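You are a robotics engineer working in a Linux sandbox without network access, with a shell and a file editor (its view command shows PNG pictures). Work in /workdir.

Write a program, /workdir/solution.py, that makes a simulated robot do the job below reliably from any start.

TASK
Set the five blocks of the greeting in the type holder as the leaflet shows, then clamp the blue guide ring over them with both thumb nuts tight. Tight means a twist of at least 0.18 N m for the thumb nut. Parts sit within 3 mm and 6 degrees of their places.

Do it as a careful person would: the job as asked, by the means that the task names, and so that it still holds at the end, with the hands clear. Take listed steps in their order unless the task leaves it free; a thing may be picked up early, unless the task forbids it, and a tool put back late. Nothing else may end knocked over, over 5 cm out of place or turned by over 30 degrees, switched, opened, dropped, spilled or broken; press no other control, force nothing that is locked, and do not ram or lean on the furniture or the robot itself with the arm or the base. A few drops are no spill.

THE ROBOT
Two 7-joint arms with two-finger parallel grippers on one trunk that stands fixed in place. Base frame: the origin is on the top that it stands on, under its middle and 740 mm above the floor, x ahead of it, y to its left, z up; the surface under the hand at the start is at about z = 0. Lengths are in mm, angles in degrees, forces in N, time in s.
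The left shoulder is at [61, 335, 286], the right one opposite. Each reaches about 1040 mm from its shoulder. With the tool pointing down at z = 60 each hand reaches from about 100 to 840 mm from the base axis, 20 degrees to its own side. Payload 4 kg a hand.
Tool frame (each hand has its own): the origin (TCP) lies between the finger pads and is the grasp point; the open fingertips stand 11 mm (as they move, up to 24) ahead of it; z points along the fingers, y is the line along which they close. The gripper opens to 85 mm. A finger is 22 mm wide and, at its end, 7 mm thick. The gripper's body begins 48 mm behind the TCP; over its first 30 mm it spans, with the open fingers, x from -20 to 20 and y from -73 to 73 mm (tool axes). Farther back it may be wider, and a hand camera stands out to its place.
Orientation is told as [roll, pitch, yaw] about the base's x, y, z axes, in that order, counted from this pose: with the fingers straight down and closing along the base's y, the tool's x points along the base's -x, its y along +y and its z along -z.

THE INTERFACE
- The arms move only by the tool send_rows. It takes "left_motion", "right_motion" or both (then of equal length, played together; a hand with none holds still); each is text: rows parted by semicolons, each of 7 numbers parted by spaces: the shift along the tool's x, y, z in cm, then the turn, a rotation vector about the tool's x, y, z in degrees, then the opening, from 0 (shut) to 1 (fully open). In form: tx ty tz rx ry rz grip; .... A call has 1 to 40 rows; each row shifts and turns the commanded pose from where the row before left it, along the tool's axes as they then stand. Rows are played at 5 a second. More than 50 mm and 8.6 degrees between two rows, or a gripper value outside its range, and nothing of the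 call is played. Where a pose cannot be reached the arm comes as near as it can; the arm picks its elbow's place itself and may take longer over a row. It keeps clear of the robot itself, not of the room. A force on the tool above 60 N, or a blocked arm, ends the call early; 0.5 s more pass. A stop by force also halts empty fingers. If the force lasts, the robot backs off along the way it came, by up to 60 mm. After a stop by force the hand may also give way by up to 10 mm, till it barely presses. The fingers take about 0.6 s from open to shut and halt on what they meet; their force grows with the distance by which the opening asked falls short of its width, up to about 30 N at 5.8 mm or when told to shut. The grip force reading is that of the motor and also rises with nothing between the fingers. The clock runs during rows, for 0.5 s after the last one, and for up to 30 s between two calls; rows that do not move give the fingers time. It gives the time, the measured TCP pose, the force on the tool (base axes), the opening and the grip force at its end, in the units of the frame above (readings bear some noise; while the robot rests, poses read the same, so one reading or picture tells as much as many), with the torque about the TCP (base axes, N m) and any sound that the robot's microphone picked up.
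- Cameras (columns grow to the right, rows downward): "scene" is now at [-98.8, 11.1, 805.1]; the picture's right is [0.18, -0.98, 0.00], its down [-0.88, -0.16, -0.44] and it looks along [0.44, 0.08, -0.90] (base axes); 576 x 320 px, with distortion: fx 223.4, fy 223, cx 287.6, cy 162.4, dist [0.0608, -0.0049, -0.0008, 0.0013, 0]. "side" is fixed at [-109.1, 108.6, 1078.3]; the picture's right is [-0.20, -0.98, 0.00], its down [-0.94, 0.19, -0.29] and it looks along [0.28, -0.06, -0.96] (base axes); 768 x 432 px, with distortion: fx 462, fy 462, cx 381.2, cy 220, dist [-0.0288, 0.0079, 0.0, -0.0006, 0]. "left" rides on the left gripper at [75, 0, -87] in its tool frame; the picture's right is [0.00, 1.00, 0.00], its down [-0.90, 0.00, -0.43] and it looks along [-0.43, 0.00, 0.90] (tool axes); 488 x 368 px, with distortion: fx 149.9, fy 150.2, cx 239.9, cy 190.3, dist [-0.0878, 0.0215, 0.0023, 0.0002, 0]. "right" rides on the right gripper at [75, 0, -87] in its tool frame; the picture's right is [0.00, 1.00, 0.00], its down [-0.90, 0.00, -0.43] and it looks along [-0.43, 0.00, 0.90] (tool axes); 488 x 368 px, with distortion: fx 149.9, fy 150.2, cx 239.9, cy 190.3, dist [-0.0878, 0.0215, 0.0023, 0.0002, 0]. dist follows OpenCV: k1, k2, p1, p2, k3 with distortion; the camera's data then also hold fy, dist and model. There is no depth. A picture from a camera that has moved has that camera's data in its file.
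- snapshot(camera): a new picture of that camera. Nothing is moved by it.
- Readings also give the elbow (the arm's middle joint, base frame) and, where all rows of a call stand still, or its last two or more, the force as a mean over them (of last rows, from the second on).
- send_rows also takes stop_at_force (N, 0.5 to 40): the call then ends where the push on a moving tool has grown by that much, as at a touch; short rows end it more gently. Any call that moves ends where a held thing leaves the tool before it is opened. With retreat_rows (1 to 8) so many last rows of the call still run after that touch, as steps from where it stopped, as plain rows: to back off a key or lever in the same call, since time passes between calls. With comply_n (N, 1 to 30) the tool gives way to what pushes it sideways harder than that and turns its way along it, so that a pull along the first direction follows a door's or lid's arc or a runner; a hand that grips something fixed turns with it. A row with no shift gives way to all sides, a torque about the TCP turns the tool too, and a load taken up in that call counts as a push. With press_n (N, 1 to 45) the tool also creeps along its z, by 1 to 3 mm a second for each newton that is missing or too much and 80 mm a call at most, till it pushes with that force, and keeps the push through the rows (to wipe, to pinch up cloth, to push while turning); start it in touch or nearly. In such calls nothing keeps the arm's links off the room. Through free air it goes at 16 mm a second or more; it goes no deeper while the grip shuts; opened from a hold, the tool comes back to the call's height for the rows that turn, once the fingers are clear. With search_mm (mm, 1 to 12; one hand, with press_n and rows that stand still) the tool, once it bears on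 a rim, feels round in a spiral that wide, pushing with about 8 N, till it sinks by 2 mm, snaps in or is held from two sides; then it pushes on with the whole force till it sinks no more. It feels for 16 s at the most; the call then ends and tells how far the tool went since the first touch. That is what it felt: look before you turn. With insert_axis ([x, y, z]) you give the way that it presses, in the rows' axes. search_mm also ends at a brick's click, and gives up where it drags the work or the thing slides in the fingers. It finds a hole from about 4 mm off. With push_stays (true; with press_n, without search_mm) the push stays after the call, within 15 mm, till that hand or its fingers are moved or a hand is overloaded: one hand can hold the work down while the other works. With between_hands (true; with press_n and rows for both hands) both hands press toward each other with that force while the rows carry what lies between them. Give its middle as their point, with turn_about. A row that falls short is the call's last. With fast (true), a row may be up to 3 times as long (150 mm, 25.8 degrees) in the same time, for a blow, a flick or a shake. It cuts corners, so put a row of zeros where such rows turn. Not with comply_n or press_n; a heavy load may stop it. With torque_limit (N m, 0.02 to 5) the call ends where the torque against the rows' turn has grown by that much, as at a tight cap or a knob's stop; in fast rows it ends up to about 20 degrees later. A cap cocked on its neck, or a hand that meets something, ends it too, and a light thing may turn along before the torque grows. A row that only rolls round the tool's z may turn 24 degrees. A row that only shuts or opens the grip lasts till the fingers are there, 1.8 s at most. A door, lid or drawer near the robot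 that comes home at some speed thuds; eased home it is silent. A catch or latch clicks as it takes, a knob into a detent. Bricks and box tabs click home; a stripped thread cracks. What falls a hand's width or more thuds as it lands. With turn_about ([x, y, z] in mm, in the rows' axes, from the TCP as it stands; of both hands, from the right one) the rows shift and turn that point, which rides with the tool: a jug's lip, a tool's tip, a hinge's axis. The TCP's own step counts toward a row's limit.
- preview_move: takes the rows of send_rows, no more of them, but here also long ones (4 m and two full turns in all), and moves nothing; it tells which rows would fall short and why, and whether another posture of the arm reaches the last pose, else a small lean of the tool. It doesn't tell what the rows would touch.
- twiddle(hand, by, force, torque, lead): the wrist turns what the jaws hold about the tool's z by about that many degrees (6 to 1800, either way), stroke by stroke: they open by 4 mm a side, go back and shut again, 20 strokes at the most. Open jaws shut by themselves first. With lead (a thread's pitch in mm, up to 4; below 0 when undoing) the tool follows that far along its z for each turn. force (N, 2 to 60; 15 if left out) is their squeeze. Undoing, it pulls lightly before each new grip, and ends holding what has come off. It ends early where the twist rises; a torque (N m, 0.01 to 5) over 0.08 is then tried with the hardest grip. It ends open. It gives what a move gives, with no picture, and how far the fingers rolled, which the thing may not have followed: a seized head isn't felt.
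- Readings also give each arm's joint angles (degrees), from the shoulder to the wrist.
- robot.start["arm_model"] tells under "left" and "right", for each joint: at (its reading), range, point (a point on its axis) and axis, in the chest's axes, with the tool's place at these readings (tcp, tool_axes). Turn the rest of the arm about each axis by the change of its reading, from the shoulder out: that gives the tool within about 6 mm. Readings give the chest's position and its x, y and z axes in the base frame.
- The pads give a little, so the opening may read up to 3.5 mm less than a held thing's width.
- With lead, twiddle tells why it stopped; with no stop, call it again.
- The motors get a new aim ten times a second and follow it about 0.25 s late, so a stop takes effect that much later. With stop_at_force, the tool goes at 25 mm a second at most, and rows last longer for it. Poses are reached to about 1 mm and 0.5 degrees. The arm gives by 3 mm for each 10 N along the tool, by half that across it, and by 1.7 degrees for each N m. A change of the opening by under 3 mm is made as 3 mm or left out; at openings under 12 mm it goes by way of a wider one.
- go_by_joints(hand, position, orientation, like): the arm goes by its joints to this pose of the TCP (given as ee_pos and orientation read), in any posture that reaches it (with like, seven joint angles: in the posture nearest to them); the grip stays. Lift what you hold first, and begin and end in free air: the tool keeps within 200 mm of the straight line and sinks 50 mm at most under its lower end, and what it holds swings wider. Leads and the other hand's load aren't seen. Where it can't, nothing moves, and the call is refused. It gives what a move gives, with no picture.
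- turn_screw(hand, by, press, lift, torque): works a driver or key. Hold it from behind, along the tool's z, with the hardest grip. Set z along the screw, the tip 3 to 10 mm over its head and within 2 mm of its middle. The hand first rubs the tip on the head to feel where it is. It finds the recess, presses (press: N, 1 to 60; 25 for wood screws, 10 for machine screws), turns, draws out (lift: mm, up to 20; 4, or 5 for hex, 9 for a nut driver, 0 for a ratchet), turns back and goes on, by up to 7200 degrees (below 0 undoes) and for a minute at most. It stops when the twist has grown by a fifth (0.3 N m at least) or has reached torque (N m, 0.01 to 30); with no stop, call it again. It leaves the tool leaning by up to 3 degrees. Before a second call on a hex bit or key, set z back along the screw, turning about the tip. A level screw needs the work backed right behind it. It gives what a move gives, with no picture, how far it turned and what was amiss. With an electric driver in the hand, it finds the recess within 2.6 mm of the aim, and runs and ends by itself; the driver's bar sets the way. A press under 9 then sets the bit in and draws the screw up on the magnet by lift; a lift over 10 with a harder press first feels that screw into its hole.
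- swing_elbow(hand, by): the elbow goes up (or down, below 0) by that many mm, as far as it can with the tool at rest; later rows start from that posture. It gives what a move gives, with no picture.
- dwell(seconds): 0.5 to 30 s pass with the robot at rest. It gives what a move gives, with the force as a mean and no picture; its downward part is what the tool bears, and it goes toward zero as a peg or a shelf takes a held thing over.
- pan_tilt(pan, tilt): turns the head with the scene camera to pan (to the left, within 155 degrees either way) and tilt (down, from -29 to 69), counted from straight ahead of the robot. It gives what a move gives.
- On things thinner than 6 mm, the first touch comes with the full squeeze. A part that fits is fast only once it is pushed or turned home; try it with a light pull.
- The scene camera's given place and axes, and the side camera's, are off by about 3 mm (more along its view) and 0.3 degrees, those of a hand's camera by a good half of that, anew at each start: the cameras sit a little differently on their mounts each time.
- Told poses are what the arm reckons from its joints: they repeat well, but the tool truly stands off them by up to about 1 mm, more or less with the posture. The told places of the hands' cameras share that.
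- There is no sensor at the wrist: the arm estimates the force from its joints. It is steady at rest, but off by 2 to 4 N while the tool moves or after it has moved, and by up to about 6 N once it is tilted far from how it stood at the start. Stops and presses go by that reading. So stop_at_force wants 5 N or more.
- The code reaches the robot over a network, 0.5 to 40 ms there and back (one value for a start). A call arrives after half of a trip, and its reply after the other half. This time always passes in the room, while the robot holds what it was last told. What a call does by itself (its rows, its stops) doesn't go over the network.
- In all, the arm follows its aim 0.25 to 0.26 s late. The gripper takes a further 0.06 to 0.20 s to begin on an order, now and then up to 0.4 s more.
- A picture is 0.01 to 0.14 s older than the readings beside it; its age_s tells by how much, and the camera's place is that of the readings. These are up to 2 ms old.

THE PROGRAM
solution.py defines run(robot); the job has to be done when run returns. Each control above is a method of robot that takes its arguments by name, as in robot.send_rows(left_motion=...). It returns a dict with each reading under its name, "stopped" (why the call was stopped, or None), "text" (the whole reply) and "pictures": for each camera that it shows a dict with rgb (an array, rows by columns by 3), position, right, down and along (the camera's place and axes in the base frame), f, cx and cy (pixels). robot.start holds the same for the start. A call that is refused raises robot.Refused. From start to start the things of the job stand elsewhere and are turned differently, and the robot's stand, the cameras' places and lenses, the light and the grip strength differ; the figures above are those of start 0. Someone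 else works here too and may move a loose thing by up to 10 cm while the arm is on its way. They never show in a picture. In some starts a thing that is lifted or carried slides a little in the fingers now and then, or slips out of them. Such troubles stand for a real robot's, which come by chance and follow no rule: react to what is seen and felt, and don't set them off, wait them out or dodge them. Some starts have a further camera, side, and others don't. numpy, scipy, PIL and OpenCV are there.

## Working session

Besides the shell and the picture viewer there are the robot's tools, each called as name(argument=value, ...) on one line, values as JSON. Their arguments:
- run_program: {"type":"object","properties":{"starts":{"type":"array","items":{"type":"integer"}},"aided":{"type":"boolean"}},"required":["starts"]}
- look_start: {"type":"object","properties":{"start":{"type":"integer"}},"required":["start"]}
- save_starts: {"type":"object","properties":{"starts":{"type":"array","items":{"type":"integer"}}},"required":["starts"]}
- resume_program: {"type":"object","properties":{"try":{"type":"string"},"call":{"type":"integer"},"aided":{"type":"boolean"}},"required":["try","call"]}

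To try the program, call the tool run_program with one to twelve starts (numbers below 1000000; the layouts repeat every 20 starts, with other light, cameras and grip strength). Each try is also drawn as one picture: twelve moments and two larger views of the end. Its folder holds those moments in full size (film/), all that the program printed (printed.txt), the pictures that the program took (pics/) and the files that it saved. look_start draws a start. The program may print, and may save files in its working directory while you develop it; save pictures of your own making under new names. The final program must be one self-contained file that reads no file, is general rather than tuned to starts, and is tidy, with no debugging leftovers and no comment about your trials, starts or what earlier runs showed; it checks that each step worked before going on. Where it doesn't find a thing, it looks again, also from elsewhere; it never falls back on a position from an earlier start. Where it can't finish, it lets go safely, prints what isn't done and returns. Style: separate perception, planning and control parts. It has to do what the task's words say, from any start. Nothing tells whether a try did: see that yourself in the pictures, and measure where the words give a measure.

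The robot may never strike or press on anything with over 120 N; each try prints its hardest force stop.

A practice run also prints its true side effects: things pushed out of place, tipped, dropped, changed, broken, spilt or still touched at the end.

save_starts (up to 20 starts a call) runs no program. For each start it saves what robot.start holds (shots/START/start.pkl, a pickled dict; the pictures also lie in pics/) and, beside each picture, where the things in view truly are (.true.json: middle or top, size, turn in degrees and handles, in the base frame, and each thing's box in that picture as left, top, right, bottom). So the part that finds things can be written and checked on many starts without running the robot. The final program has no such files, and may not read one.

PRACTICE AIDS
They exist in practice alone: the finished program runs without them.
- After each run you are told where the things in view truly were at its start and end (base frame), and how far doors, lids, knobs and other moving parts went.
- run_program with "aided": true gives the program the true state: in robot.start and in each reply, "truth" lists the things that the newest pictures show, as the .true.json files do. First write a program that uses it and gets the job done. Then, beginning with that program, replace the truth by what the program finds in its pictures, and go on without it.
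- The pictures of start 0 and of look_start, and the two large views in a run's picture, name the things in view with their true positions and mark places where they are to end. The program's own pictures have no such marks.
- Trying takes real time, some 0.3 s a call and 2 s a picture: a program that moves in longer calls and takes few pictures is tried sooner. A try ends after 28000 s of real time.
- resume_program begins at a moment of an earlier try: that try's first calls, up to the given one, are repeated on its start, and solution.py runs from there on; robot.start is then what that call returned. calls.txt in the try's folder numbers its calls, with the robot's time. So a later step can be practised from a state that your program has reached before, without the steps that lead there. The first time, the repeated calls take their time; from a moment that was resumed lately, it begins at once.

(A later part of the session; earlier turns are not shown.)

```bash
cd /workdir && cat src/c_block.py src/d_scene.py
```

```text
# ======================================================================================
# Perception: blocks and nuts, by drawing the part and comparing the drawing with the picture
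# ======================================================================================

GLYPH_STEP = 0.5
GLYPH_SHADES = " .+#"
GLYPHS = {
    "a": """
|              |
|    .......   |
|  .+##++++#+  |
| .+###+...#+. |
| .###+.   ..  |
| .####.       |
| .####++..    |
| .####++##+.  |
| .####..+###+ |
| .###+  .####.|
| .####   +###.|
| +####. .+###.|
|.+####+++###+ |
|.+++++.+++++. |
""",
    "have": """
|                                                     .... |
|                                                    +###+ |
|                                                   .####. |
|                                                   .####  |
|                                                   .####  |
|                                                   .####  |
|    ....      ...         .      ......       ......####  |
|  .+###++.  .+##.  ..++++++.  +####+###.    .+###+++####  |
| +###++###. .+##.   .+####+  +####. .+#+.  .+###++++####  |
|.###+  +###. .+#.   .+###+   +###.   .++.  .###+.  .####  |
|+###.  ####+  +#+. .+####.  .####.        .+###+.  .+###  |
|+###+.+####+  .+#+..+###+   .####+....   ..+###+....####  |
|.+##++######.  .++++####.   .#####++++++...+###+...+####  |
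|......+#####.   ++++###+    .+###+++####+..+###+...+####. |
|       ####+.   .######.    .+###...+####..+###+...+####  |
|      .####+    .+####+      ####. .+####...###+.  .###+  |
|      +###+      .####.     .####+..+####. .####. .+####  |
|.+++++###+       .###+      .####+++####+..+####+..+####+ |
|.++++++++         .#+       .+++++++++++.  ++++++...+++#+.|
|   .               .                ...        ..         |
|                                                          |
|                                                          |
|                                                          |
|                                                          |
""",
    "heart": """
|    ..+++.       ..++...    |
|   .+#####++.   .+######+   |
|  .#########+  +#########+  |
|  ###########+++##########. |
| +########################+ |
| +#########################.|
| +#########################.|
| +#########################.|
| .########################+ |
|  +#######################. |
|   +#####################+  |
|   .####################+   |
|     +#################+    |
|      +###############+     |
|       +############+.      |
|        .##########+        |
|         .+#######+         |
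|           +#####.          |
|            +###.           |
|             +#+            |
|             .+.            |
|                            |
""",
    "day": """
|                                              |
|                               ......         |
|                              .+###++.        |
|                              .+####.         |
|                               +###+          |
|                               +###+          |
|                               +###+          |
| ....   ......     ........    +####+....     |
|.++++. .++##++.  .+#######+.  .+####+++##+.   |
|.+##+. .+####++..+####+.+##+. .+###+..+####.  |
| .+++.  +####+..+####+   .+.   +###+   .####. |
|  +++. .+###+.  +####.         +###+    +###+ |
|  .+#+..####+   .####++...    .+###+    +###+ |
|  .+##+####+.   .#####+##++.  .+###+.   +###+ |
|   .+######+    .####+.+####. .+###+.   +###+ |
|   .+#####+.    +####.  +###+..+###+.  .+###+ |
|    .+####+.    .####.  +####..+###+.  .+###. |
|    .+####.     +####+..+####..+####.  +###+. |
|     .+##+.    .+#####+#####++++####+++###+.  |
|      +##+     .++++++++##++..++###++###++.   |
|      .+#.                     ..........     |
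|      .+#+                                    |
|       .++. ...                               |
|        +++++++                               |
|        .++###+                               |
|         ..+..                                |
""",
    "lovely": """
|                                                                        |
|                 ....                                              ...  |
|                +###+.                                            ++#++.|
|               .+###+.                                           .+####.|
|                +###.                                             +###+ |
|                +###.                                             +###+ |
|               .+###.                                             +###+ |
| ...   ......  .+###.       ..      ...     .         ......      +###+ |
|.+#+. .++####+..+###.   .+#+##++   .+#+.   .+####+. .+######+..  .+###+ |
|.##+.  .#####+..+###.  .+###++##+. .+#+.   .#####+..+###++####+. .+###+ |
| .#+   .####+. .+###.  +###. .###+  .#+.   .####+  +###+..+###+. .+###+ |
|  ++.  +####.. .+###. .####. .####.  +#+   +####. .+###+..+####. .+###+.|
|  ++. .+###+.. .+###. .####+.+####+  .#+  .####+  .####+..+####+..+###+ |
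|  .++..####... .+###. .+####+#####.  .++. +###+.  .####+..+####+..+###+ |
|   ++++###+... .+###.  ...++.+####.   .+++####.   .####+..+####+..+###+ |
|   .+#####.    .+###.         ####.    +#####+     +###+  .####+..+###+ |
|    +####+.    .+###.        .####.    .#####.     +###+  .####.  +###+ |
|    .####.     .+###+        +###+      +###+      .###+..+###+   +###+.|
|     +##+.    .+#####. ...+++###+       .###.       +###++###+.  .#####.|
|     .#+.     .+####+....+++##+.         +#+         .++++++.    .+++++.|
|     .++.      ..        ....                                           |
|      ++.   ..                                                          |
|      .++.  ++                                                          |
|       .++.+#+.                                                         |
|        +####+.                                                         |
|         ++++.                                                          |
""",
}

PIXEL_BLUR = 0.75
FACES = [(axis, sign) for axis in range(3) for sign in (1, -1)]


def glyph(name, blur):
    """Ink cover of a block's face and a little more, blurred by so many mm."""
    rows = GLYPHS[name].strip("\n").split("\n")
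    ink = np.array([[GLYPH_SHADES.index(c) for c in row.strip("|")] for row in rows], np.float32) / 3
    face = np.array([BLOCK_WIDTH, BLOCK_LENGTH[name]]) / GLYPH_STEP
    margins = [(int(m), int(m)) for m in (face - ink.shape) / 2 + 2]
    return ndimage.gaussian_filter(np.pad(ink, margins), blur / GLYPH_STEP)


def shade_steps(place, count):
    """Weights that blend so many shades along a place that runs from -1 to 1."""
    return np.maximum(1 - np.abs((np.clip(place, -1, 1) + 1) / 2 * (count - 1) - np.arange(count)[:, None]), 0)


class Patch:
    """The pixels round a part, in two colour channels in which the ground behind it is blank.
    On a mixed ground, what lies just outside the part's outline is taken to go on behind it."""

    def __init__(self, view, kind, pose, mixed=False, border=4):
        self.view, self.kind = view, kind
        outline = view.project(pose(corners(kind)))
        size = np.array(view.rgb.shape[1::-1]) - 1
        low = np.clip(np.floor(outline.min(0)) - border, 0, size).astype(int)
        high = np.clip(np.ceil(outline.max(0)) + border, 0, size).astype(int)
        pixels = np.mgrid[low[0]:high[0] + 1, low[1]:high[1] + 1].reshape(2, -1).T
        sides = ConvexHull(outline).equations
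        outside = (pixels @ sides[:, :2].T + sides[:, 2]).max(1)
        pixels, outside = pixels[outside < border], outside[outside < border]
        self.usable = (outside < 0).sum() > 40 and (outside > 2.2).sum() > 10
        if not self.usable:
            return
        self.rays = view.rays(pixels)
        self.flat = (self.rays @ view.camera.R)[:, :2] * view.focal[0]
        colour = view.rgb[pixels[:, 1], pixels[:, 0]]
        ground = np.flatnonzero(outside > 2.2)
        blank = np.median(colour[ground], 0) + 1.0
        self.values = colour @ np.linalg.qr(np.c_[blank, [1.0, 0.0, 0.0], [0.0, 1.0, 0.0]])[0][:, 1:]
        self.behind = self.values[ground[cKDTree(pixels[ground]).query(pixels)[1]]] * mixed
        self.strength = np.sqrt((self.values[outside < 0] ** 2).mean())
        self.pixel_size = (pose.p - view.camera.p) @ view.camera.R[:, 2] / view.focal[0]
        if kind in BLOCK_LENGTH:
            self.ink = glyph(kind, 0.6 * PIXEL_BLUR * self.pixel_size)

    def flatten(self, points):
        q = (points - self.view.camera.p) @ self.view.camera.R
        return q[:, :2] / q[:, 2:] * self.view.focal[0]

    def cover(self, outline):
        """How much of each pixel a convex outline covers."""
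        q = self.flatten(outline)
        sides = np.roll(q, -1, 0) - q
        inward = sides[:, ::-1] * [-1, 1] / (np.linalg.norm(sides, axis=1, keepdims=True) + 1e-9)
        inward *= np.sign(inward[0] @ (q.mean(0) - q[0]))
        inside = (self.flat @ inward.T - (q * inward).sum(1)) / PIXEL_BLUR
        if len(q) > 4:
            return ndtr(inside.min(1))
        inside = ndtr(inside)
        return np.maximum(inside[:, 0] + inside[:, 2] - 1, 0) * np.maximum(inside[:, 1] + inside[:, 3] - 1, 0)

    def draw_block(self, pose):
        """Layers whose colours are left open: a few shades on each face, and the marks on top of them."""
        half = half_size(self.kind)
        eye, rays = pose.inverse()(self.view.camera.p), self.rays @ pose.R
        faces, marks = [], []
        for axis, sign in FACES:
            if sign * eye[axis] <= half[axis]:
                continue
            face = np.insert(np.array([(-1.0, -1.0), (1.0, -1.0), (1.0, 1.0), (-1.0, 1.0)]), axis, sign, 1)
            cover = self.cover(pose(face * half))
            towards = np.minimum(sign * rays[:, axis], -1e-3) * sign
            spot = eye + rays * ((sign * half[axis] - eye[axis]) / towards)[:, None]
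            along, printed = (2 if axis == 0 else 0), (axis, sign) == (2, 1)
            faces += list(cover * shade_steps(spot[:, along] / half[along], 3 if printed else 2))
            if printed:
                middle = (np.array(self.ink.shape) - 1) / 2
                at = [middle[0] - spot[:, 1] / GLYPH_STEP, middle[1] + spot[:, 0] / GLYPH_STEP]
                marks.append(cover * ndimage.map_coordinates(self.ink, at, order=1))
        return faces, marks

    def draw_nut(self, pose):
        eye = pose.inverse()(self.view.camera.p)
        up, down = UP * NUT_HEIGHT / 2, UP * (NUT_HEIGHT / 2 - NUT_HEAD)
        rim = np.array([heading(bearing(eye) + a) for a in np.arange(-90, 270, 10)])
        reach = np.degrees(np.arccos(min(NUT_RADIUS / max(np.hypot(*eye[:2]), 1e-6), 1.0)))
        near = np.array([heading(bearing(eye) + a) for a in np.linspace(-1, 1, 15) * max(reach, 1.0)])
        far = np.array([heading(bearing(eye) + 180 + a) for a in np.linspace(-1, 1, 23) * (180 - max(reach, 2.0))])
        top = self.cover(pose(NUT_RADIUS * rim + up))
        whole = self.cover(pose(np.vstack([NUT_RADIUS * near + down, NUT_RADIUS * far + up]))) if reach > 3 else top
        middle, *ends = self.flatten(pose(np.array([up, up + NUT_RADIUS * rim[0], up + NUT_RADIUS * rim[9]])))
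        across, along = np.linalg.lstsq(np.transpose(ends - middle), (self.flat - middle).T, rcond=None)[0]
        faces = [*(top * shade_steps(along, 2)), *(np.maximum(whole - top, 0) * shade_steps(across, 4))]
        return faces, [top * np.clip(across, -1, 1), self.cover(pose(NUT_BORE * rim[::2] + up))]

    def residuals(self, pose):
        faces, marks = self.draw_nut(pose) if self.kind == "nut" else self.draw_block(pose)
        layers = np.array(faces + marks).T
        values = self.values - self.behind * (1 - np.sum(faces, 0))[:, None]
        colours = np.linalg.solve(layers.T @ layers + 1e-2 * np.eye(layers.shape[1]), layers.T @ values)
        return values - layers @ colours

    def misfit(self, pose):
        """What the drawing leaves unexplained, as a share of what is there."""
        return float(np.sqrt((self.residuals(pose) ** 2).mean()) / max(self.strength, 1.0))


def fit_standing(view, kind, pose, mixed=(False, True)):
    """Refine the pose of an upright block or nut. Gives the pose and the misfit."""
    start, freedom = pose, np.array([30.0, 30.0, 0.02, 0.01, 0.01, 0.01 if kind == "nut" else 30.0])
    for ground in mixed:
        patch = Patch(view, kind, pose, ground)
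        if not patch.usable:
            return pose, 1.0
        scatter = 0.12 * patch.strength + 2.0
        pose = pose.nudged(solve(lambda x: (patch.residuals(pose.nudged(x)).ravel() / scatter,
                                            start.step_to(pose.nudged(x)) / freedom), 6))
    return pose, patch.misfit(pose)


def inkiness(colour):
    """About zero for bare wood in any light, and higher where it is printed."""
    red, green, blue = np.moveaxis(colour, -1, 0)
    return np.maximum((red - green - 0.36 * (red - blue)) / (red + green + 20), -0.05)


def find_mark(view, kind, pose, reach):
    """Look for a block's print or a nut's bore in the plane of its upper face. Gives the likeness and the shift in that plane."""
    face = pose @ Pose(UP * half_size(kind)[2])
    blur = 0.8 * np.linalg.norm(face.p - view.camera.p) / view.focal[0]
    if kind == "nut":
        mark = ndtr((NUT_BORE - GLYPH_STEP * np.hypot(*np.mgrid[-12:13, -12:13])) / blur)
    else:
        mark = glyph(kind, blur)[4:-4, 4:-4]
    ys, xs = (spaced(GLYPH_STEP * size / 2 + reach, GLYPH_STEP) for size in mark.shape)
    colour = view.sample(view.project(face(np.stack([*np.meshgrid(xs, -ys), np.zeros((len(ys), len(xs)))], -1))))
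    shown = -np.log(colour[..., :2].sum(-1) + 30) if kind == "nut" else inkiness(colour)
    likeness = cv2.matchTemplate(shown.astype(np.float32), mark.astype(np.float32), cv2.TM_CCOEFF_NORMED)
    likeness = cv2.resize(likeness, None, fx=5, fy=5, interpolation=cv2.INTER_CUBIC)
    row, column = np.unravel_index(likeness.argmax(), likeness.shape) - (np.array(likeness.shape) - 1) / 2
    return float(likeness.max()), np.array([column, -row, 0.0]) * GLYPH_STEP / 5


def glyph_guesses(view, centre, radius):
    """(likeness, name, pose) of upright blocks near a point of the plane of their faces, the best first."""
    line = np.arange(-int(radius + 24), int(radius + 24) + 1.0)
    square = np.stack([*np.meshgrid(line, -line), np.zeros((len(line), len(line)))], -1)
    pixels = view.project(centre + square)
    red, green, _ = np.moveaxis(view.sample(pixels), -1, 0)
    redness = np.maximum((red - green) / (red + green + 20), 0.05).astype(np.float32)
    redness += np.random.default_rng(0).normal(0, 0.01, redness.shape).astype(np.float32)
    blur = 0.8 * np.linalg.norm(centre - view.camera.p) / view.focal[0]
    inks = {name: cv2.resize(glyph(name, blur), None, fx=GLYPH_STEP, fy=GLYPH_STEP, interpolation=cv2.INTER_AREA) for name in GLYPHS}
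    best, middle = {}, (len(line) - 1) / 2
    for yaw in np.arange(0.0, 180.0, 7.5):
        turned = cv2.warpAffine(redness, cv2.getRotationMatrix2D((middle, middle), -yaw, 1.0), redness.shape, borderMode=cv2.BORDER_REFLECT)
        for name, ink in inks.items():
            for flip in (0, 2):
                likeness = cv2.matchTemplate(turned, np.rot90(ink, flip).copy(), cv2.TM_CCOEFF_NORMED)
                rows, columns = np.indices(likeness.shape) + (np.array(ink.shape)[:, None, None] - 1) / 2 - middle
                at = np.unravel_index(np.argmax(likeness - (np.hypot(rows, columns) > radius)), likeness.shape)
                if likeness[at] > best.get(name, (0.0,))[0]:
                    place = centre + turn(UP * yaw) @ [columns[at], -rows[at], -BLOCK_HEIGHT / 2]
                    best[name] = (float(likeness[at]), name, Pose.level(place, yaw + 90 * flip))
    return sorted(best.values(), key=lambda guess: -guess[0])


# ======================================================================================
# Perception: finding things on the table
# ======================================================================================

LEAFLET_WIDTH, LEAFLET_HEIGHT, LEAFLET_LEAN, LEAFLET_DEPTH = 420.0, 265.0, 0.5, 193.0
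MAP_LOW, MAP_HIGH = np.array([-120.0, -800.0]), np.array([950.0, 850.0])


def table_map(step):
    """Points of a grid over the table, by x and y."""
    xs, ys = (np.arange(low, high, step) for low, high in zip(MAP_LOW, MAP_HIGH))
    return np.stack([*np.meshgrid(xs, ys, indexing="ij"), np.zeros((len(xs), len(ys)))], -1)


def box_kernel(boxes, yaw, step):
    """A filter over the table map that takes the mean over turned boxes (x from, x to, y from, y to)."""
    reach = int(max(np.hypot(max(-b[0], b[1]), max(-b[2], b[3])) for b in boxes) / step) + 1
    grid = np.stack([*np.meshgrid(*[np.arange(-reach, reach + 1) * step] * 2, indexing="ij")], -1)
    x, y = np.moveaxis(grid @ turn(UP * yaw)[:2, :2], -1, 0)
    inside = sum((x >= b[0]) & (x <= b[1]) & (y >= b[2]) & (y <= b[3]) for b in boxes)
    return (inside / inside.sum()).astype(np.float32)


def best_places(score_at, yaws, grid, count):
    """The highest peaks of a score over the table map and a list of turns."""
    scores = np.array([score_at(yaw) for yaw in yaws])
    best, which = scores.max(0), scores.argmax(0)
    peaks = np.argwhere(best == ndimage.maximum_filter(best, 7))
    peaks = sorted(map(tuple, peaks), key=lambda at: -best[at])[:count]
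    return [(Pose.level(grid[at], yaws[which[at]]), float(best[at])) for at in peaks]


def leaflet_points(xs, heights):
    """Points on the leaflet's face. Its origin is the middle of its foot, and its y points to the wall."""
    return np.array([(x, z * LEAFLET_LEAN, z) for x in xs for z in heights])


def leaflet_score(views, pose):
    """High where the table is seen all round the leaflet's face but never through it, and the face is printed paper."""
    half = LEAFLET_WIDTH / 2
    along = np.linspace(6 - half, half - 6, 22)
    face = np.vstack([leaflet_points(along, (7, 14, 60, 110, 160, 240)), leaflet_points(along[[0, -1]], range(20, 160, 12))])
    foot = np.array([(x, -y, 0) for x in along for y in (5, 12)])
    beside = leaflet_points((-half - 6, -half - 16, half + 6, half + 16), (5, 20, 35, 50, 65, 80))

    def table_at(points):
        return np.max([view.mask_at("table", pose(points)) for view in views], 0).mean()

    def printed(view):
        paper, ink = (view.mask_at(name, pose(face)).mean() for name in ("paper", "print"))
        return min(paper / 0.3, ink / 0.1, 1.0)

    return table_at(foot) + 0.5 * table_at(beside) - 3 * table_at(face) + 0.7 * max(map(printed, views))


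def find_leaflet(views):
    """The leaflet's pose, or None."""
    step, half = 8.0, LEAFLET_WIDTH / 2
    grid = table_map(step)
    table = np.max([view.mask_at("table", grid) for view in views], 0)
    ahead = (grid[..., 0] > 200) & (np.linalg.norm(grid, axis=-1) < 850)

    def score_at(yaw):
        front, back, ends = (cv2.filter2D(table, -1, box_kernel(boxes, yaw, step)) for boxes in (
            [(-half, half, -24, 0)], [(-half, half, 0, 50)], [(-half - 40, -half, 0, 30), (half, half + 40, 0, 30)]))
        return (front + 0.4 * ends - 2 * back) * ahead * (grid @ heading(yaw + 90) > 0)

    found = []
    for pose, _ in best_places(score_at, np.arange(-170.0, -8.0, 3.0), grid, 8):
        score = leaflet_score(views, pose)
        for size in (16, 8, 8, 4, 4, 2, 2):
            for move in (*np.eye(3), *-np.eye(3)):
                tried = pose @ Pose.level((2 * size * move[0], size * move[1], 0), size * move[2] / 4)
                new = leaflet_score(views, tried)
                if new > score:
                    pose, score = tried, new
        found.append((score, pose))
    score, pose = max(found, key=lambda f: f[0])
    return pose if score > 1.45 else None


def guess_holder(view):
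    """Rough poses of dark plates of the holder's size with table round them, the likeliest first."""
    step, (a, b) = 6.0, np.array(PLATE) / 2
    grid = table_map(step) + UP * PLATE_TOP * 0.7
    table, grey = view.mask_at("table", grid), view.mask_at("dark", grid)

    def score_at(yaw):
        inside = cv2.filter2D(grey - table, -1, box_kernel([(-a, a, -b, b)], yaw, step))
        rim = [(-a, a, b, b + 18), (-a, a, -b - 18, -b), (a, a + 18, -b, b), (-a - 18, -a, -b, b)]
        return inside + cv2.filter2D(table - grey, -1, box_kernel(rim, yaw, step))

    return [(pose.shifted(-UP * pose.p[2]), score) for pose, score in best_places(score_at, np.arange(0.0, 180.0, 6.0), grid, 2) if score > 1.0]


@dataclass
class Island:
    """A patch of one colour in a picture."""
    pixels: np.ndarray
    places: np.ndarray      # of its pixels, on a level plane
    area: float             # mm^2
    shore: float            # share of the pixels round it that show the table
    whole: bool             # neither cut by the picture's border nor by the gripper

    @property
    def centre(self):
        return self.places.mean(0)

    @property
    def radius(self):
        return float(np.linalg.norm(self.places - self.centre, axis=1).max())


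def islands(view, colour, z, known=()):
    """The patches of a colour, apart from what lies within the hulls of the known point sets."""
    labels, _ = ndimage.label(view.masks[colour] * (1 - (view.shadow(known) | view.blind)), np.ones((3, 3)))
    found = []
    for number, (rows, columns) in enumerate(ndimage.find_objects(labels), 1):
        window = tuple(slice(max(s.start - 5, 0), s.stop + 5) for s in (rows, columns))
        own = labels[window] == number
        if not 3 <= own.sum() <= 20000:
            continue
        corner = np.array([window[1].start, window[0].start])
        pixels = np.argwhere(own)[:, ::-1] + corner
        if view.rays(pixels)[:, 2].max() > -0.35:
            continue
        places = view.on_level(pixels, z)
        steps = view.on_level(pixels.mean(0) + np.array([[0, 0], [1, 0], [0, 1]]), z)
        area = len(pixels) * abs(np.cross(steps[1] - steps[0], steps[2] - steps[0])[2])
        distance = ndimage.distance_transform_edt(~ndimage.binary_fill_holes(own))
        shore = view.masks["table"][window][(distance > 2) & (distance <= 4)]
        found.append(Island(pixels, places, area, float(shore.mean()) if shore.size else 0.0, bool(view.sees(places, 0.0).all())))
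    return found


def guess_ring(view, z):
    """Rough poses of blue patches of the ring's size."""
    poses = []
    for island in islands(view, "blue", z):
        if island.area > 2200 and 55 < island.radius < 110 and island.shore > 0.2:
            spread = island.places[:, :2] - island.centre[:2]
            poses.append(Pose.level(island.centre, bearing(np.linalg.svd(spread, full_matrices=False)[2][0])))
    return poses


def small_things(view, known=()):
    """Patches of wood or brass that are of a block's or a nut's size and stand on the table."""
    return [island for island in islands(view, "warm", 12.0, known)
            if 70 < island.area < 4500 and island.radius < 70 and island.shore > 0.3]
```

```bash
cd /workdir && cat src/d_stray.py src/e_world.py
```

```text
# ======================================================================================
# Perception: a thing that has fallen and may lie anyhow, from pictures taken all round it
# ======================================================================================

STRAY_RANGE = 90.0          # how far from the point that the pictures aim at it is looked for
QUARTER_TURNS = [(0, 0, 0), (180, 0, 0), (90, 0, 0), (0, 90, 0)]


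def box_skin(half, step):
    rows = []
    for axis, sign in FACES:
        points = list(itertools.product(*([sign * h] if i == axis else spaced(h, step) for i, h in enumerate(half))))
        normal = np.eye(3)[axis] * sign * 4 * np.prod(half) / half[axis] / len(points)
        rows += [np.r_[point, normal] for point in points]
    return np.array(rows)


def turned_skin(profile, step):
    """The profile is a list of (radius, height) that has the outside on its left."""
    rows = []
    for a, b in itertools.pairwise(np.array(profile)):
        shares = spaced(0.5, step / np.linalg.norm(b - a)) + 0.5
        for radius, z in a + np.outer(shares, b - a):
            angles = spaced(180.0, np.degrees(step / radius))
            out, up = (b - a)[::-1] * [-1, 1] * 2 * np.pi * radius / len(shares) / len(angles)
            rows += [np.r_[radius * heading(angle) + z * UP, out * heading(angle) + up * UP] for angle in angles]
    return np.array(rows)


@lru_cache(maxsize=None)
def skin(kind):
    """Points spread over a thing, and their outward normals, each as long as the area that it stands for."""
    if kind == "ring":
        tab = box_skin(np.array([TAB_END - RING_OUTER, TAB_WIDTH, RING_THICK]) / 2, 5.0)
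        rows = [tab + [s * (TAB_END + RING_OUTER) / 2, 0, -RING_THICK / 2, 0, 0, 0] for s in (1, -1)]
        profile = [(RING_INNER, -RING_THICK), (RING_INNER, 0), (RING_OUTER, 0), (RING_OUTER, -RING_THICK), (RING_INNER, -RING_THICK)]
        rows = np.vstack(rows + [turned_skin(profile, 5.0)])
    elif kind == "nut":
        top, shoulder = NUT_HEIGHT / 2, NUT_HEIGHT / 2 - NUT_HEAD
        rows = turned_skin([(NUT_BORE, top), (NUT_RADIUS, top), (NUT_RADIUS, shoulder), (NUT_NECK, shoulder), (NUT_NECK, -top), (NUT_BORE, -top)], 2.6)
    else:
        rows = box_skin(half_size(kind), 2.5 + BLOCK_LENGTH[kind] / 60)
    return rows[:, :3], rows[:, 3:]


def colour_of(kind):
    return "blue" if kind == "ring" else "warm"


def thing_hulls(thing, growth=1.0):
    """Point sets whose hulls cover a wooden, brass or blue thing."""
    if thing.kind == "rest":
        return [thing.pose(centre + CORNER_SIGNS * (half + 25 * (growth - 1))) for centre, half in REST_BARS]
    return [thing.pose(points * growth) for points in hulls(thing.kind)]


class Relief:
    """The height of the known things round a point. They are made a little slimmer, so that a stray may lean on them."""

    def __init__(self, centre, things):
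        self.step, line, levels = 1.5, spaced(2 * STRAY_RANGE, 1.5), np.arange(1.0, 70.0)
        self.corner = centre[:2] + line[0]
        grid = np.stack(np.meshgrid(line, line, indexing="ij"), -1) + centre[:2]
        self.heights = np.zeros(grid.shape[:2])
        for solid in (solid for thing in things for solid in thing_solids(thing)):
            near = np.linalg.norm(grid - solid.pose.p[:2], axis=-1) < np.linalg.norm(solid.half) + solid.rounding
            columns = np.pad(grid[near], ((0, 0), (0, 1)))[:, None] + np.outer(levels, UP)
            self.heights[near] = np.maximum(self.heights[near], ((solid.distance(columns) < -0.9) * (levels + 1)).max(1))

    def gap(self, points):
        """How high points are above it."""
        cells = np.clip(np.round((points[..., :2] - self.corner) / self.step).astype(int), 0, len(self.heights) - 1)
        return points[..., 2] - self.heights[cells[..., 0], cells[..., 1]]


class Witness:
    """What one picture says of a stray: 1 where its colour shows and no known thing explains that, -1 where it doesn't show."""

    def __init__(self, view, kind, things, relief):
        self.view, colour = view, colour_of(kind)
        rays = view.rays(np.moveaxis(np.indices(view.blind.shape)[::-1], 0, -1))
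        slopes = rays / np.minimum(rays[..., 2:], -1e-3)
        floor = np.zeros(view.blind.shape)
        for z in np.arange(1.0, 48.0, 2.0):
            floor[relief.gap(view.camera.p + slopes * (z - view.camera.p[2])) < 0] = z
        alike = [points for t in things if t.kind != "holder" and colour_of(t.kind) == colour for points in thing_hulls(t, 1.06)]
        on_wood = np.where(view.masks["brass"], 0.6, -0.3) if kind == "nut" else 0.0
        says = np.where(view.masks[colour], np.where(view.shadow(alike), on_wood, 1.0), -1.0)
        says *= view.sees(view.camera.p + slopes * (15.0 - view.camera.p[2]))
        self.maps = np.dstack([cv2.GaussianBlur(says, (0, 0), 1.0), floor, inkiness(view.rgb)]).astype(np.float32)

    def at(self, points):
        """For rows of points: what it says of them, whether no known thing hides them, and their inkiness."""
        pixels = self.view.project(points).astype(np.float32)
        says, floor, ink = np.moveaxis(cv2.remap(self.maps, pixels, None, cv2.INTER_LINEAR), -1, 0)
        open_to_it = points[..., 2] > floor - 2.0
        return says * open_to_it, open_to_it, ink


class StraySearch:
    """Finds the pose in which a thing covers most of its unexplained colour and least of any other, while it rests on something."""

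    def __init__(self, views, kind, centre, things):
        self.kind, self.centre = kind, centre
        self.relief = Relief(centre, things)
        self.witnesses = [Witness(view, kind, things, self.relief) for view in views]
        self.points, self.normals = skin(kind)
        self.section = np.linalg.norm(self.normals, axis=1).sum() / 4
        self.random = np.random.default_rng(0)

    def placed(self, p, R):
        return p[:, None] + self.points @ R.transpose(0, 2, 1)

    def areas(self, p, R):
        """For each pose, witness and point of the skin: the area that it shows, times what the witness says."""
        points, areas = self.placed(p, R), []
        for witness in self.witnesses:
            sight = np.einsum("ni,nij->nj", witness.view.camera.p - p, R)
            facing = np.maximum(sight / np.linalg.norm(sight, axis=1, keepdims=True) @ self.normals.T, 0)
            areas.append(facing * witness.at(points)[0] / len(self.witnesses))
        return np.stack(areas, 1)

    def rate(self, p, R):
        gap = self.relief.gap(self.placed(p, R)).min(1)
        return self.areas(p, R).sum((1, 2)) / self.section - 0.05 * np.maximum(np.abs(gap - 0.5) - 1.0, 0)

    def rested(self, p, R):
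        return p - np.outer(self.relief.gap(self.placed(p, R)).min(1), UP)

    def seeds(self):
        """Points that show the unexplained colour from all sides."""
        points = self.centre * [1, 1, 0] + self.random.uniform((-STRAY_RANGE, -STRAY_RANGE, 0), (STRAY_RANGE, STRAY_RANGE, 55), (300, 300, 3))
        says = np.array([witness.at(points)[0] for witness in self.witnesses])
        return points[(says.mean(0) > 0.3) & (says.min(0) > -0.4) & (self.relief.gap(points) > 0)]

    def climb(self, seeds, R, may_tilt):
        """Let many poses improve by ever smaller random steps, and keep ever fewer of them. Gives the best score and pose."""
        inner = self.random.choice(self.points, len(R)) * (1.0 if self.kind == "ring" else self.random.random((len(R), 1)))
        p = self.rested(self.random.choice(seeds, len(R)) - np.einsum("nij,nj->ni", R, inner), R)
        scores = self.rate(p, R)
        ways = np.r_[1, 1, 1, np.array([may_tilt, may_tilt, 1]) * 70 / np.linalg.norm(self.points, axis=1).max()]
        for size, count in ((6, 120), (4, 60), (3, 30), (2, 16), (1.4, 10), (0.9, 6), (0.5, 3)):
            keep = np.argsort(-scores)[:count]
            p, R, scores = p[keep], R[keep], scores[keep]
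            for _ in range(5):
                parents = np.tile(np.arange(count), max(5, 120 // count))
                steps = self.random.normal(size=(len(parents), 6)) * ways * size * (self.random.random((len(parents), 6)) < 0.6)
                new_R = np.vstack([R, Rotation.from_rotvec(steps[:, 3:], degrees=True).as_matrix() @ R[parents]])
                new_p = np.vstack([p, p[parents] + steps[:, :3]])
                new_scores = np.r_[scores, self.rate(new_p[count:], new_R[count:])]
                best = new_scores.reshape(-1, count).argmax(0) * count + np.arange(count)
                p, R, scores = new_p[best], new_R[best], new_scores[best]
        best = scores.argmax()
        return scores[best], Pose(p[best], R[best])

    def run(self, count=2500):
        """The area that the stray explains and its pose, or None. A pose flat on a face is preferred."""
        seeds = self.seeds()
        if len(seeds) < 12:
            return None
        yaws = Rotation.from_rotvec(np.outer(self.random.uniform(0, 360, count), UP), degrees=True)
        faces = Rotation.from_rotvec(self.random.choice(QUARTER_TURNS[:1] if self.kind == "ring" else QUARTER_TURNS, count), degrees=True)
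        tilts = Rotation.from_rotvec(self.random.normal(size=(count, 3)) * (14 if self.kind == "ring" else 40), degrees=True)
        flat_score, flat = self.climb(seeds, (yaws * faces).as_matrix(), False)
        score, pose = self.climb(seeds, (tilts * yaws * faces).as_matrix(), True)
        note("stray", self.kind, len(seeds), "flat %.3f" % flat_score, ps(flat), "free %.3f" % score, ps(pose))  #dbg
        if flat_score > score - 0.025:
            score, pose = flat_score, Pose(self.rested(flat.p[None], flat.R[None])[0], flat.R)
        areas = self.areas(pose.p[None], pose.R[None])
        note("stray purity %.2f" % (areas.sum() / np.abs(areas).sum()))  #dbg
        if score < 0.15 or areas.sum() < 0.72 * np.abs(areas).sum():
            return None
        return score * self.section, self.print_up(pose) if self.kind in BLOCK_LENGTH else pose

    def print_up(self, pose):
        """Of the poses in which a block takes up the same room, the one that has the print where ink shows, or else out of sight."""
        half = half_size(self.kind)
        middle = np.array([[(x, y, half[2]) for x in spaced(4.0, 1.0) for y in spaced(3.0, 1.0)]])

        def ink_shown(option):
            total = 0.0
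            for witness in self.witnesses:
                sight = witness.view.camera.p - option(UP * half[2])
                says, open_to_it, ink = witness.at(option(middle))
                weight = max(option.R[:, 2] @ sight / np.linalg.norm(sight) - 0.2, 0.0)
                total += weight * np.mean(open_to_it * (says > -0.2) * (np.minimum(ink, 0.2) - 0.045))
            note("ink", ps(option), round(total, 3))  #dbg
            return total

        turns = [(0, 0, 0), (0, 180, 0)] + ([(0, 90, 0), (0, -90, 0)] if half[0] == half[2] else [])
        return max((pose @ Pose(R=turn(vector)) for vector in turns), key=ink_shown)


# ======================================================================================
# Perception: what is known to be where
# ======================================================================================

CLOSE_RANGE = 235.0         # from farther than this a small thing is noted but not told apart
GOOD_MISFIT = 0.15
SEAT_TOLERANCE = 2.2
RING_FREEDOM = np.array([30.0, 30.0, 10.0, 3.0, 3.0, 30.0])
REST_POINTS = np.array([(x, y, REST_TOP) for x in (26, -26) for y in range(-45, 46, 5)], float)
HALF_TURN = Pose.level((0, 0, 0), 180.0)


@dataclass(eq=False)
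class Thing:
    kind: str               # a block's name, "nut", "ring", "rest", "holder" or "unknown"
    pose: Pose
    view: View = None       # the close view that the pose was last measured in; without one the thing is only a hint
    radius: float = 0.0     # of an unknown thing
    sureness: float = 0.0   # that a block's print is read the right way up; of other things, that they are there
    placed: bool = False
    astray: bool = False    # it may lie anyhow, so that one picture doesn't tell its pose
    visits: int = 0

    def doubt(self):
        self.view, self.placed, self.astray, self.visits = None, False, True, 0


def reading_sureness(view, name, pose, misfit):
    """How much better a block fits this way round than the other; below zero if it fits worse."""
    return 2 * np.log(fit_standing(view, name, pose @ HALF_TURN, (True,))[1] / misfit)


def identify(view, island):
    """The upright block or nut that explains an island or a part of it, or None."""
    found = []
    centre = view.on_level(island.pixels.mean(0), BLOCK_HEIGHT)
    for likeness, name, pose in glyph_guesses(view, centre, island.radius)[:2]:
        if likeness > 0.65:
            found.append((name, *fit_standing(view, name, pose)))
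    brass = island.pixels[(view.masks["brass"][island.pixels[:, 1], island.pixels[:, 0]] > 0.5) | (island.radius < 20)]
    if len(brass) > 25:
        pose = Pose(view.on_level(brass.mean(0), NUT_HEIGHT - 3) - UP * (NUT_HEIGHT / 2 - 3))
        found.append(("nut", *fit_standing(view, "nut", pose, (False, False, True))))
    kind, pose, misfit = min(found, key=lambda f: f[2], default=(None, None, 1.0))
    note("identify", island.centre.round(), int(island.area), [(k, round(m, 3)) for k, _, m in found])  #dbg
    return (kind, pose, misfit) if misfit < GOOD_MISFIT else None


def is_close(view, point, extra=0.0):
    """Whether a hand's camera looks down on a point from near by."""
    sight = point - view.camera.p
    return view.tool is not None and np.linalg.norm(sight) < CLOSE_RANGE + extra and apart(point, view.camera.p) < extra - 1.15 * sight[2]


def level_at(pose, z):
    return Pose.level((*pose.p[:2], z), pose.yaw)


def level_ring(views, pose):
    """For a ring that lies about level on the table or on its rest, the exact pose; else None."""
    z = min((RING_THICK, REST_TOP + RING_THICK), key=lambda height: abs(height - pose.p[2]))
    if pose.tilt > 3.5 or abs(pose.p[2] - z) > 3.5:
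        return None
    return fit_edges(views, ring_shape, level_at(pose, z), ON_TABLE, (3, 1.5, 1.5)).pose


def upper_face(kind):
    if kind == "ring":
        return RING_POINTS
    return corners(kind)[corners(kind)[:, 2] > 0] * [0.7, 0.7, 1.0]


def is_gone(view, thing):
    """Whether the picture shows bare table in the place of a small thing."""
    if np.linalg.norm(thing.pose.p - view.camera.p) > (400 if view.tool else 1400):
        return False
    spread = 5.0 if thing.kind != "unknown" and view.tool else 14.0
    points = thing.pose.p + np.array([(x, y, 0) for x in (-1, -0.5, 0, 0.5, 1) for y in (-1, -0.5, 0, 0.5, 1)]) * spread
    return view.mask_at("table", points).min() > 0.5


def has_left(views, thing):
    """Whether the pictures show neither a part's upper face nor another part over it."""
    points = thing.pose(upper_face(thing.kind))
    shown = np.concatenate([view.mask_at("print", points)[view.sees(points)] for view in views])
    return shown.size > 0 and shown.mean() < 0.85


def sits_at(views, kind, pose):
    """Whether the pictures show a block or the ring in just this pose."""
    if kind == "ring":
        found = fit_ring(views, pose, RING_FREEDOM)
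        return found is not None and np.linalg.norm(pose.step_to(found) / [1, 1, 1, 1.3, 1.3, 1.3]) < SEAT_TOLERANCE
    marks = [find_mark(view, kind, pose, 4.0) for view in views if view.sees(pose(upper_face(kind))).all()]
    note("sits", kind, [(round(likeness, 2), shift[:2].round(1).tolist()) for likeness, shift in marks])  #dbg
    return bool(marks) and all(likeness > 0.65 and np.linalg.norm(shift) < SEAT_TOLERANCE for likeness, shift in marks)


class World:
    """The things on the table, kept up to date by every picture that it is shown."""

    def __init__(self, leaflet):
        self.leaflet = leaflet
        self.things = []
        self.shunned = []       # tool poses in which taking a thing has not worked
        self.table = np.zeros(table_map(20.0).shape[:2], bool)

    def all(self, kind, placed=False):
        return [t for t in self.things if t.kind == kind and t.placed == placed]

    def one(self, kind, placed=False):
        return next(iter(self.all(kind, placed)), None)

    @property
    def holder(self):
        return self.one("holder")

    @property
    def to_do(self):
        return list((Counter(PARTS) - Counter(t.kind for t in self.things if t.placed)).elements())

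    @property
    def missing(self):
        """The kinds of the things that are not accounted for."""
        return list((Counter(("holder", *PARTS)) - Counter(t.kind for t in self.things if t.placed or t.view)).elements())

    @property
    def fallen(self):
        """Strays that have not been measured yet."""
        return [t for t in self.things if t.astray and t.view is None]

    @property
    def is_clamped(self):
        return self.one("nut", placed=True) is not None

    def forget(self, things):
        self.things = [t for t in self.things if t not in things]

    def replace(self, thing):
        self.forget([t for t in self.things if t.kind == thing.kind])
        self.things.append(thing)

    def on_table(self, points, margin):
        """Whether points lie well inside the hull of the table that has been seen, and not behind the leaflet's foot."""
        sides = ConvexHull(table_map(20.0)[self.table][:, :2]).equations
        along, behind, _ = np.moveaxis(self.leaflet.inverse()(points), -1, 0)
        inside = (np.asarray(points)[..., :2] @ sides[:, :2].T + sides[:, 2]).max(-1) < -margin
        return inside & ((behind < 0) | (np.abs(along) > LEAFLET_WIDTH / 2 + 0.6 * behind))

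    def observe_table(self, view):
        self.table |= ndimage.binary_opening(view.mask_at("table", table_map(20.0)) > 0.9, np.ones((3, 3)))

    def observe(self, view, held=None):
        self.observe_table(view)
        if view.tool is not None:
            self.observe_leaflet(view)
        self.observe_holder(view)
        if held != "ring" and not self.one("ring", placed=True):
            self.observe_ring(view)
        self.observe_small_things(view)

    def observe_leaflet(self, view):
        def foot(eye):
            edges = Edges.line((15 - LEAFLET_WIDTH / 2, 0, 0), (LEAFLET_WIDTH / 2 - 15, 0, 0), (0, -1, 0), PAPER, 5.0)
            return edges.only(np.linalg.norm(edges.points - eye, axis=1) < 300)

        if len(foot(self.leaflet.inverse()(view.camera.p)).points) > 30:
            fit = fit_edges([view], foot, self.leaflet, np.array([10.0, 10.0, 0.01, 0.01, 0.01, 1.0]))
            if fit.share > 0.7 and fit.count > 25:
                self.leaflet = fit.pose

    def fit_holder(self, view, pose):
        shape = partial(holder_shape, ringed=bool(self.one("ring", placed=True)))
        fit = fit_edges([view.blinded(view.blind + view.masks["print"])], shape, level_at(pose, 0.0), ON_TABLE, (9, 5, 3, 1.5, 1.5))
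        note("holder fit", ps(fit.pose), round(fit.share, 2), fit.count, round(fit.spread))  #dbg
        return fit

    def observe_holder(self, view):
        holder = self.holder
        if holder and is_close(view, holder.pose.p, 30.0) and view.sees(holder.pose(PLATE_POINTS)).sum() > 2:
            fit = self.fit_holder(view, holder.pose)
            if fit.is_sure:
                self.move_holder(fit.pose, view)
            if fit.share > 0.6:
                return
            holder.view, holder.sureness = None, 0.0
        elif holder and view.mask_at("table", holder.pose(PLATE_POINTS)).mean() > 0.45:
            holder.view, holder.sureness = None, 0.0
        elif holder and holder.view:
            return
        for guess, score in guess_holder(view):
            fit = self.fit_holder(view, guess) if is_close(view, guess.p, 30.0) else None
            sure = fit is not None and fit.is_sure
            elsewhere = holder is None or apart(guess.p, holder.pose.p) > 12 and score > holder.sureness
            if sure or elsewhere and score > 1.33:
                if holder is None:
                    self.things.append(Thing("holder", guess))
                self.move_holder(fit.pose if sure else guess, view if sure else None, score)
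                return

    def move_holder(self, pose, view, sureness=0.0):
        """The holder keeps the way round that it had, and what is in it goes along."""
        holder = self.holder
        if abs(wrap(pose.yaw - holder.pose.yaw)) > 90:
            pose = pose @ HALF_TURN
        for thing in self.things:
            if thing.placed:
                thing.pose = pose @ holder.pose.inverse() @ thing.pose
        holder.pose, holder.view, holder.sureness, holder.visits = pose, view, sureness, 0

    def observe_ring(self, view):
        ring = self.one("ring")
        guesses = [guess for guess in guess_ring(view, REST_TOP + RING_THICK) if self.on_table(guess.p, 30.0)]
        if ring and ring.astray:
            if ring.view is None and guesses and apart(ring.pose.p, guesses[0].p) > 60:
                ring.pose = guesses[0]
            return
        shown = ring is not None and view.sees(ring.pose(RING_POINTS)).mean() > 0.6
        if shown and view.mask_at("table", ring.pose(RING_POINTS)).mean() > 0.5:
            self.forget([ring])
            ring, shown = None, False
        for guess in ([ring.pose] if shown else []) + guesses:
            pose = is_close(view, guess.p, 30.0) and fit_ring([view], guess, RING_FREEDOM)
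            pose = pose and level_ring([view], pose)
            if pose:
                self.move_ring(view, Thing("ring", pose, view))
                return
        if guesses and (ring is None or shown and view.mask_at("blue", ring.pose(RING_POINTS)).mean() < 0.5):
            self.move_ring(view, Thing("ring", guesses[0]))

    def move_ring(self, view, ring):
        """The rest is known from the ring that lies on it."""
        def wood_at(pose):
            return view.mask_at("warm", pose(REST_POINTS)).mean()

        self.replace(ring)
        rest, under = self.one("rest"), level_at(ring.pose, 0.0)
        if rest is None or wood_at(under) > max(wood_at(rest.pose), 0.3):
            self.replace(Thing("rest", under))

    def observe_small_things(self, view):
        small = [t for t in self.things if t.kind in SMALL + ("unknown",)]
        self.forget([t for t in small if not t.placed and t not in self.fallen and is_gone(view, t)])
        known = self.all("rest") + [t for t in self.things if t.kind in SMALL and (t.placed or t.astray or self.track(view, t))]
        for _ in range(3):
            count = len(known)
            for island in small_things(view, [points for thing in known for points in thing_hulls(thing, 1.15)]):
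                if not self.on_table(island.centre, 15.0) or not island.whole:
                    continue
                found = identify(view, island) if is_close(view, island.centre) else None
                if found and all(thing.kind != found[0] for thing in self.fallen):
                    known.append(self.add_part(view, *found))
                elif view.tool is None or is_close(view, island.centre, 70.0):
                    self.add_unknown(view, island)
            if len(known) == count:
                break

    def track(self, view, thing):
        """Measure a known part anew where it was. Tells whether it is still there."""
        if not (is_close(view, thing.pose.p) and view.sees(thing.pose(corners(thing.kind)), 0.0).all()):
            return False
        pose, misfit = fit_standing(view, thing.kind, thing.pose)
        step = thing.pose.step_to(pose)
        note("track", thing.kind, step[[0, 1, 5]].round(1), round(misfit, 3))  #dbg
        if misfit > GOOD_MISFIT or np.linalg.norm(step[:3]) > 5 or abs(step[5]) > 6:
            return False
        self.update_part(view, thing, pose, misfit)
        return True

    @staticmethod
    def update_part(view, thing, pose, misfit):
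        thing.pose, thing.view, thing.visits = pose, view, 0
        if thing.kind != "nut" and thing.sureness < 2:
            thing.sureness += reading_sureness(view, thing.kind, pose, misfit)
            note("sureness", thing.kind, round(thing.sureness, 2))  #dbg
            if thing.sureness < 0:
                thing.pose, thing.sureness = pose @ HALF_TURN, -thing.sureness

    def add_part(self, view, kind, pose, misfit):
        thing = Thing(kind, pose)
        self.update_part(view, thing, pose, misfit)
        reach = {"unknown": 8 + half_size(kind)[0], **dict.fromkeys(SMALL, 13.0)}
        self.forget([t for t in self.things if not t.placed and apart(t.pose.p, pose.p) < reach.get(t.kind, 0.0)])
        self.forget(self.all(kind) if kind != "nut" else [])
        self.things.append(thing)
        return thing

    def add_unknown(self, view, island):
        ring = self.one("ring")
        if ring and apart(ring.pose.p, island.centre) < 62 and not is_close(view, island.centre):
            return
        if self.holder and np.all(np.abs(self.holder.pose.inverse()(island.centre)[:2]) < np.array(PLATE) / 2):
            return
        parts = view.shadow([t.pose(corners(t.kind) * 1.3) for t in self.things if t.kind in SMALL])
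        if parts[island.pixels[:, 1], island.pixels[:, 0]].mean() > 0.6:
            return
        thing = next((t for t in self.all("unknown") if apart(t.pose.p, island.centre) < 22), None)
        if thing is None:
            self.things.append(Thing("unknown", Pose(island.centre), radius=min(island.radius, 30.0), sureness=island.shore))
            return
        if is_close(view, island.centre):
            thing.pose, thing.radius = Pose(island.centre), min(island.radius, 30.0)
        thing.sureness += island.shore

    def check_placed(self, views):
        """Doubt the parts in the holder that the pictures don't show in their seats."""
        for thing in self.things:
            if thing.placed and not sits_at(views, thing.kind, thing.pose):
                thing.doubt()

    def free_covered_seats(self):
        """The middle row and the ring have to come off again if a part that goes in before them is not in its seat."""
        for thing in self.things:
            if thing.placed and thing.kind in ("lovely", "ring") and set(self.to_do) & set(PARTS[:PARTS.index(thing.kind)]):
                thing.placed, thing.astray, thing.view = False, True, self.holder.view

    def sort_out(self, views, centre):
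        """Account for the missing parts round a point, from pictures taken on all sides of it."""
        near = [t for t in self.things if t.kind in PARTS + ("unknown",) and apart(t.pose.p, centre) < STRAY_RANGE]
        for thing in near:
            measured = thing.view or thing.placed and not self.is_clamped
            if measured and (thing.astray or has_left(views, thing)):
                thing.doubt()
        while thing := self.find_seated(views) or self.find_stray(views, centre):
            hints = [t for t in self.all(thing.kind) + self.all("unknown") if t.view is None]
            self.forget([t for t in hints if t in near or t.astray or t.kind == thing.kind != "nut"])
            self.things.append(thing)
            note("found", thing.kind, ps(thing.pose), thing.placed, thing.astray)  #dbg
        for thing in self.things:
            if thing.astray and thing.view is views[0] and apart(thing.pose.p, centre) > STRAY_RANGE / 2:
                thing.doubt()

    def find_seated(self, views):
        """A missing block, or the ring, that sits where it belongs; or None."""
        for kind in self.missing if self.holder and self.holder.view in views else ():
            if kind in SEATS and sits_at(views, kind, self.holder.pose @ SEATS[kind]):
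                return Thing(kind, self.holder.pose @ SEATS[kind], placed=True)
        return None

    def find_stray(self, views, centre):
        """The missing part that explains most of what no known thing does, or None."""
        known = [t for t in self.things if t.view or t.placed or t.kind in ("holder", "rest")]
        results = {kind: StraySearch(views, kind, centre, known).run() for kind in dict.fromkeys(self.missing) if kind != "holder"}
        if not any(results.values()):
            return None
        kind = max(filter(results.get, results), key=lambda k: results[k][0])
        pose = results[kind][1]
        if kind == "ring":
            pose = fit_ring(views, pose, RING_FREEDOM) or pose
            level = level_ring(views, pose)
            return Thing(kind, level or pose, views[0], astray=level is None)
        standing = level_at(pose, half_size(kind)[2])
        if pose.tilt < 5 and abs(pose.p[2] - standing.p[2]) < 2.5:
            for thing in (Thing(kind, standing), Thing(kind, standing @ HALF_TURN)):
                if self.track(views[0], thing):
                    return thing
        return Thing(kind, pose, views[0], astray=True)
```

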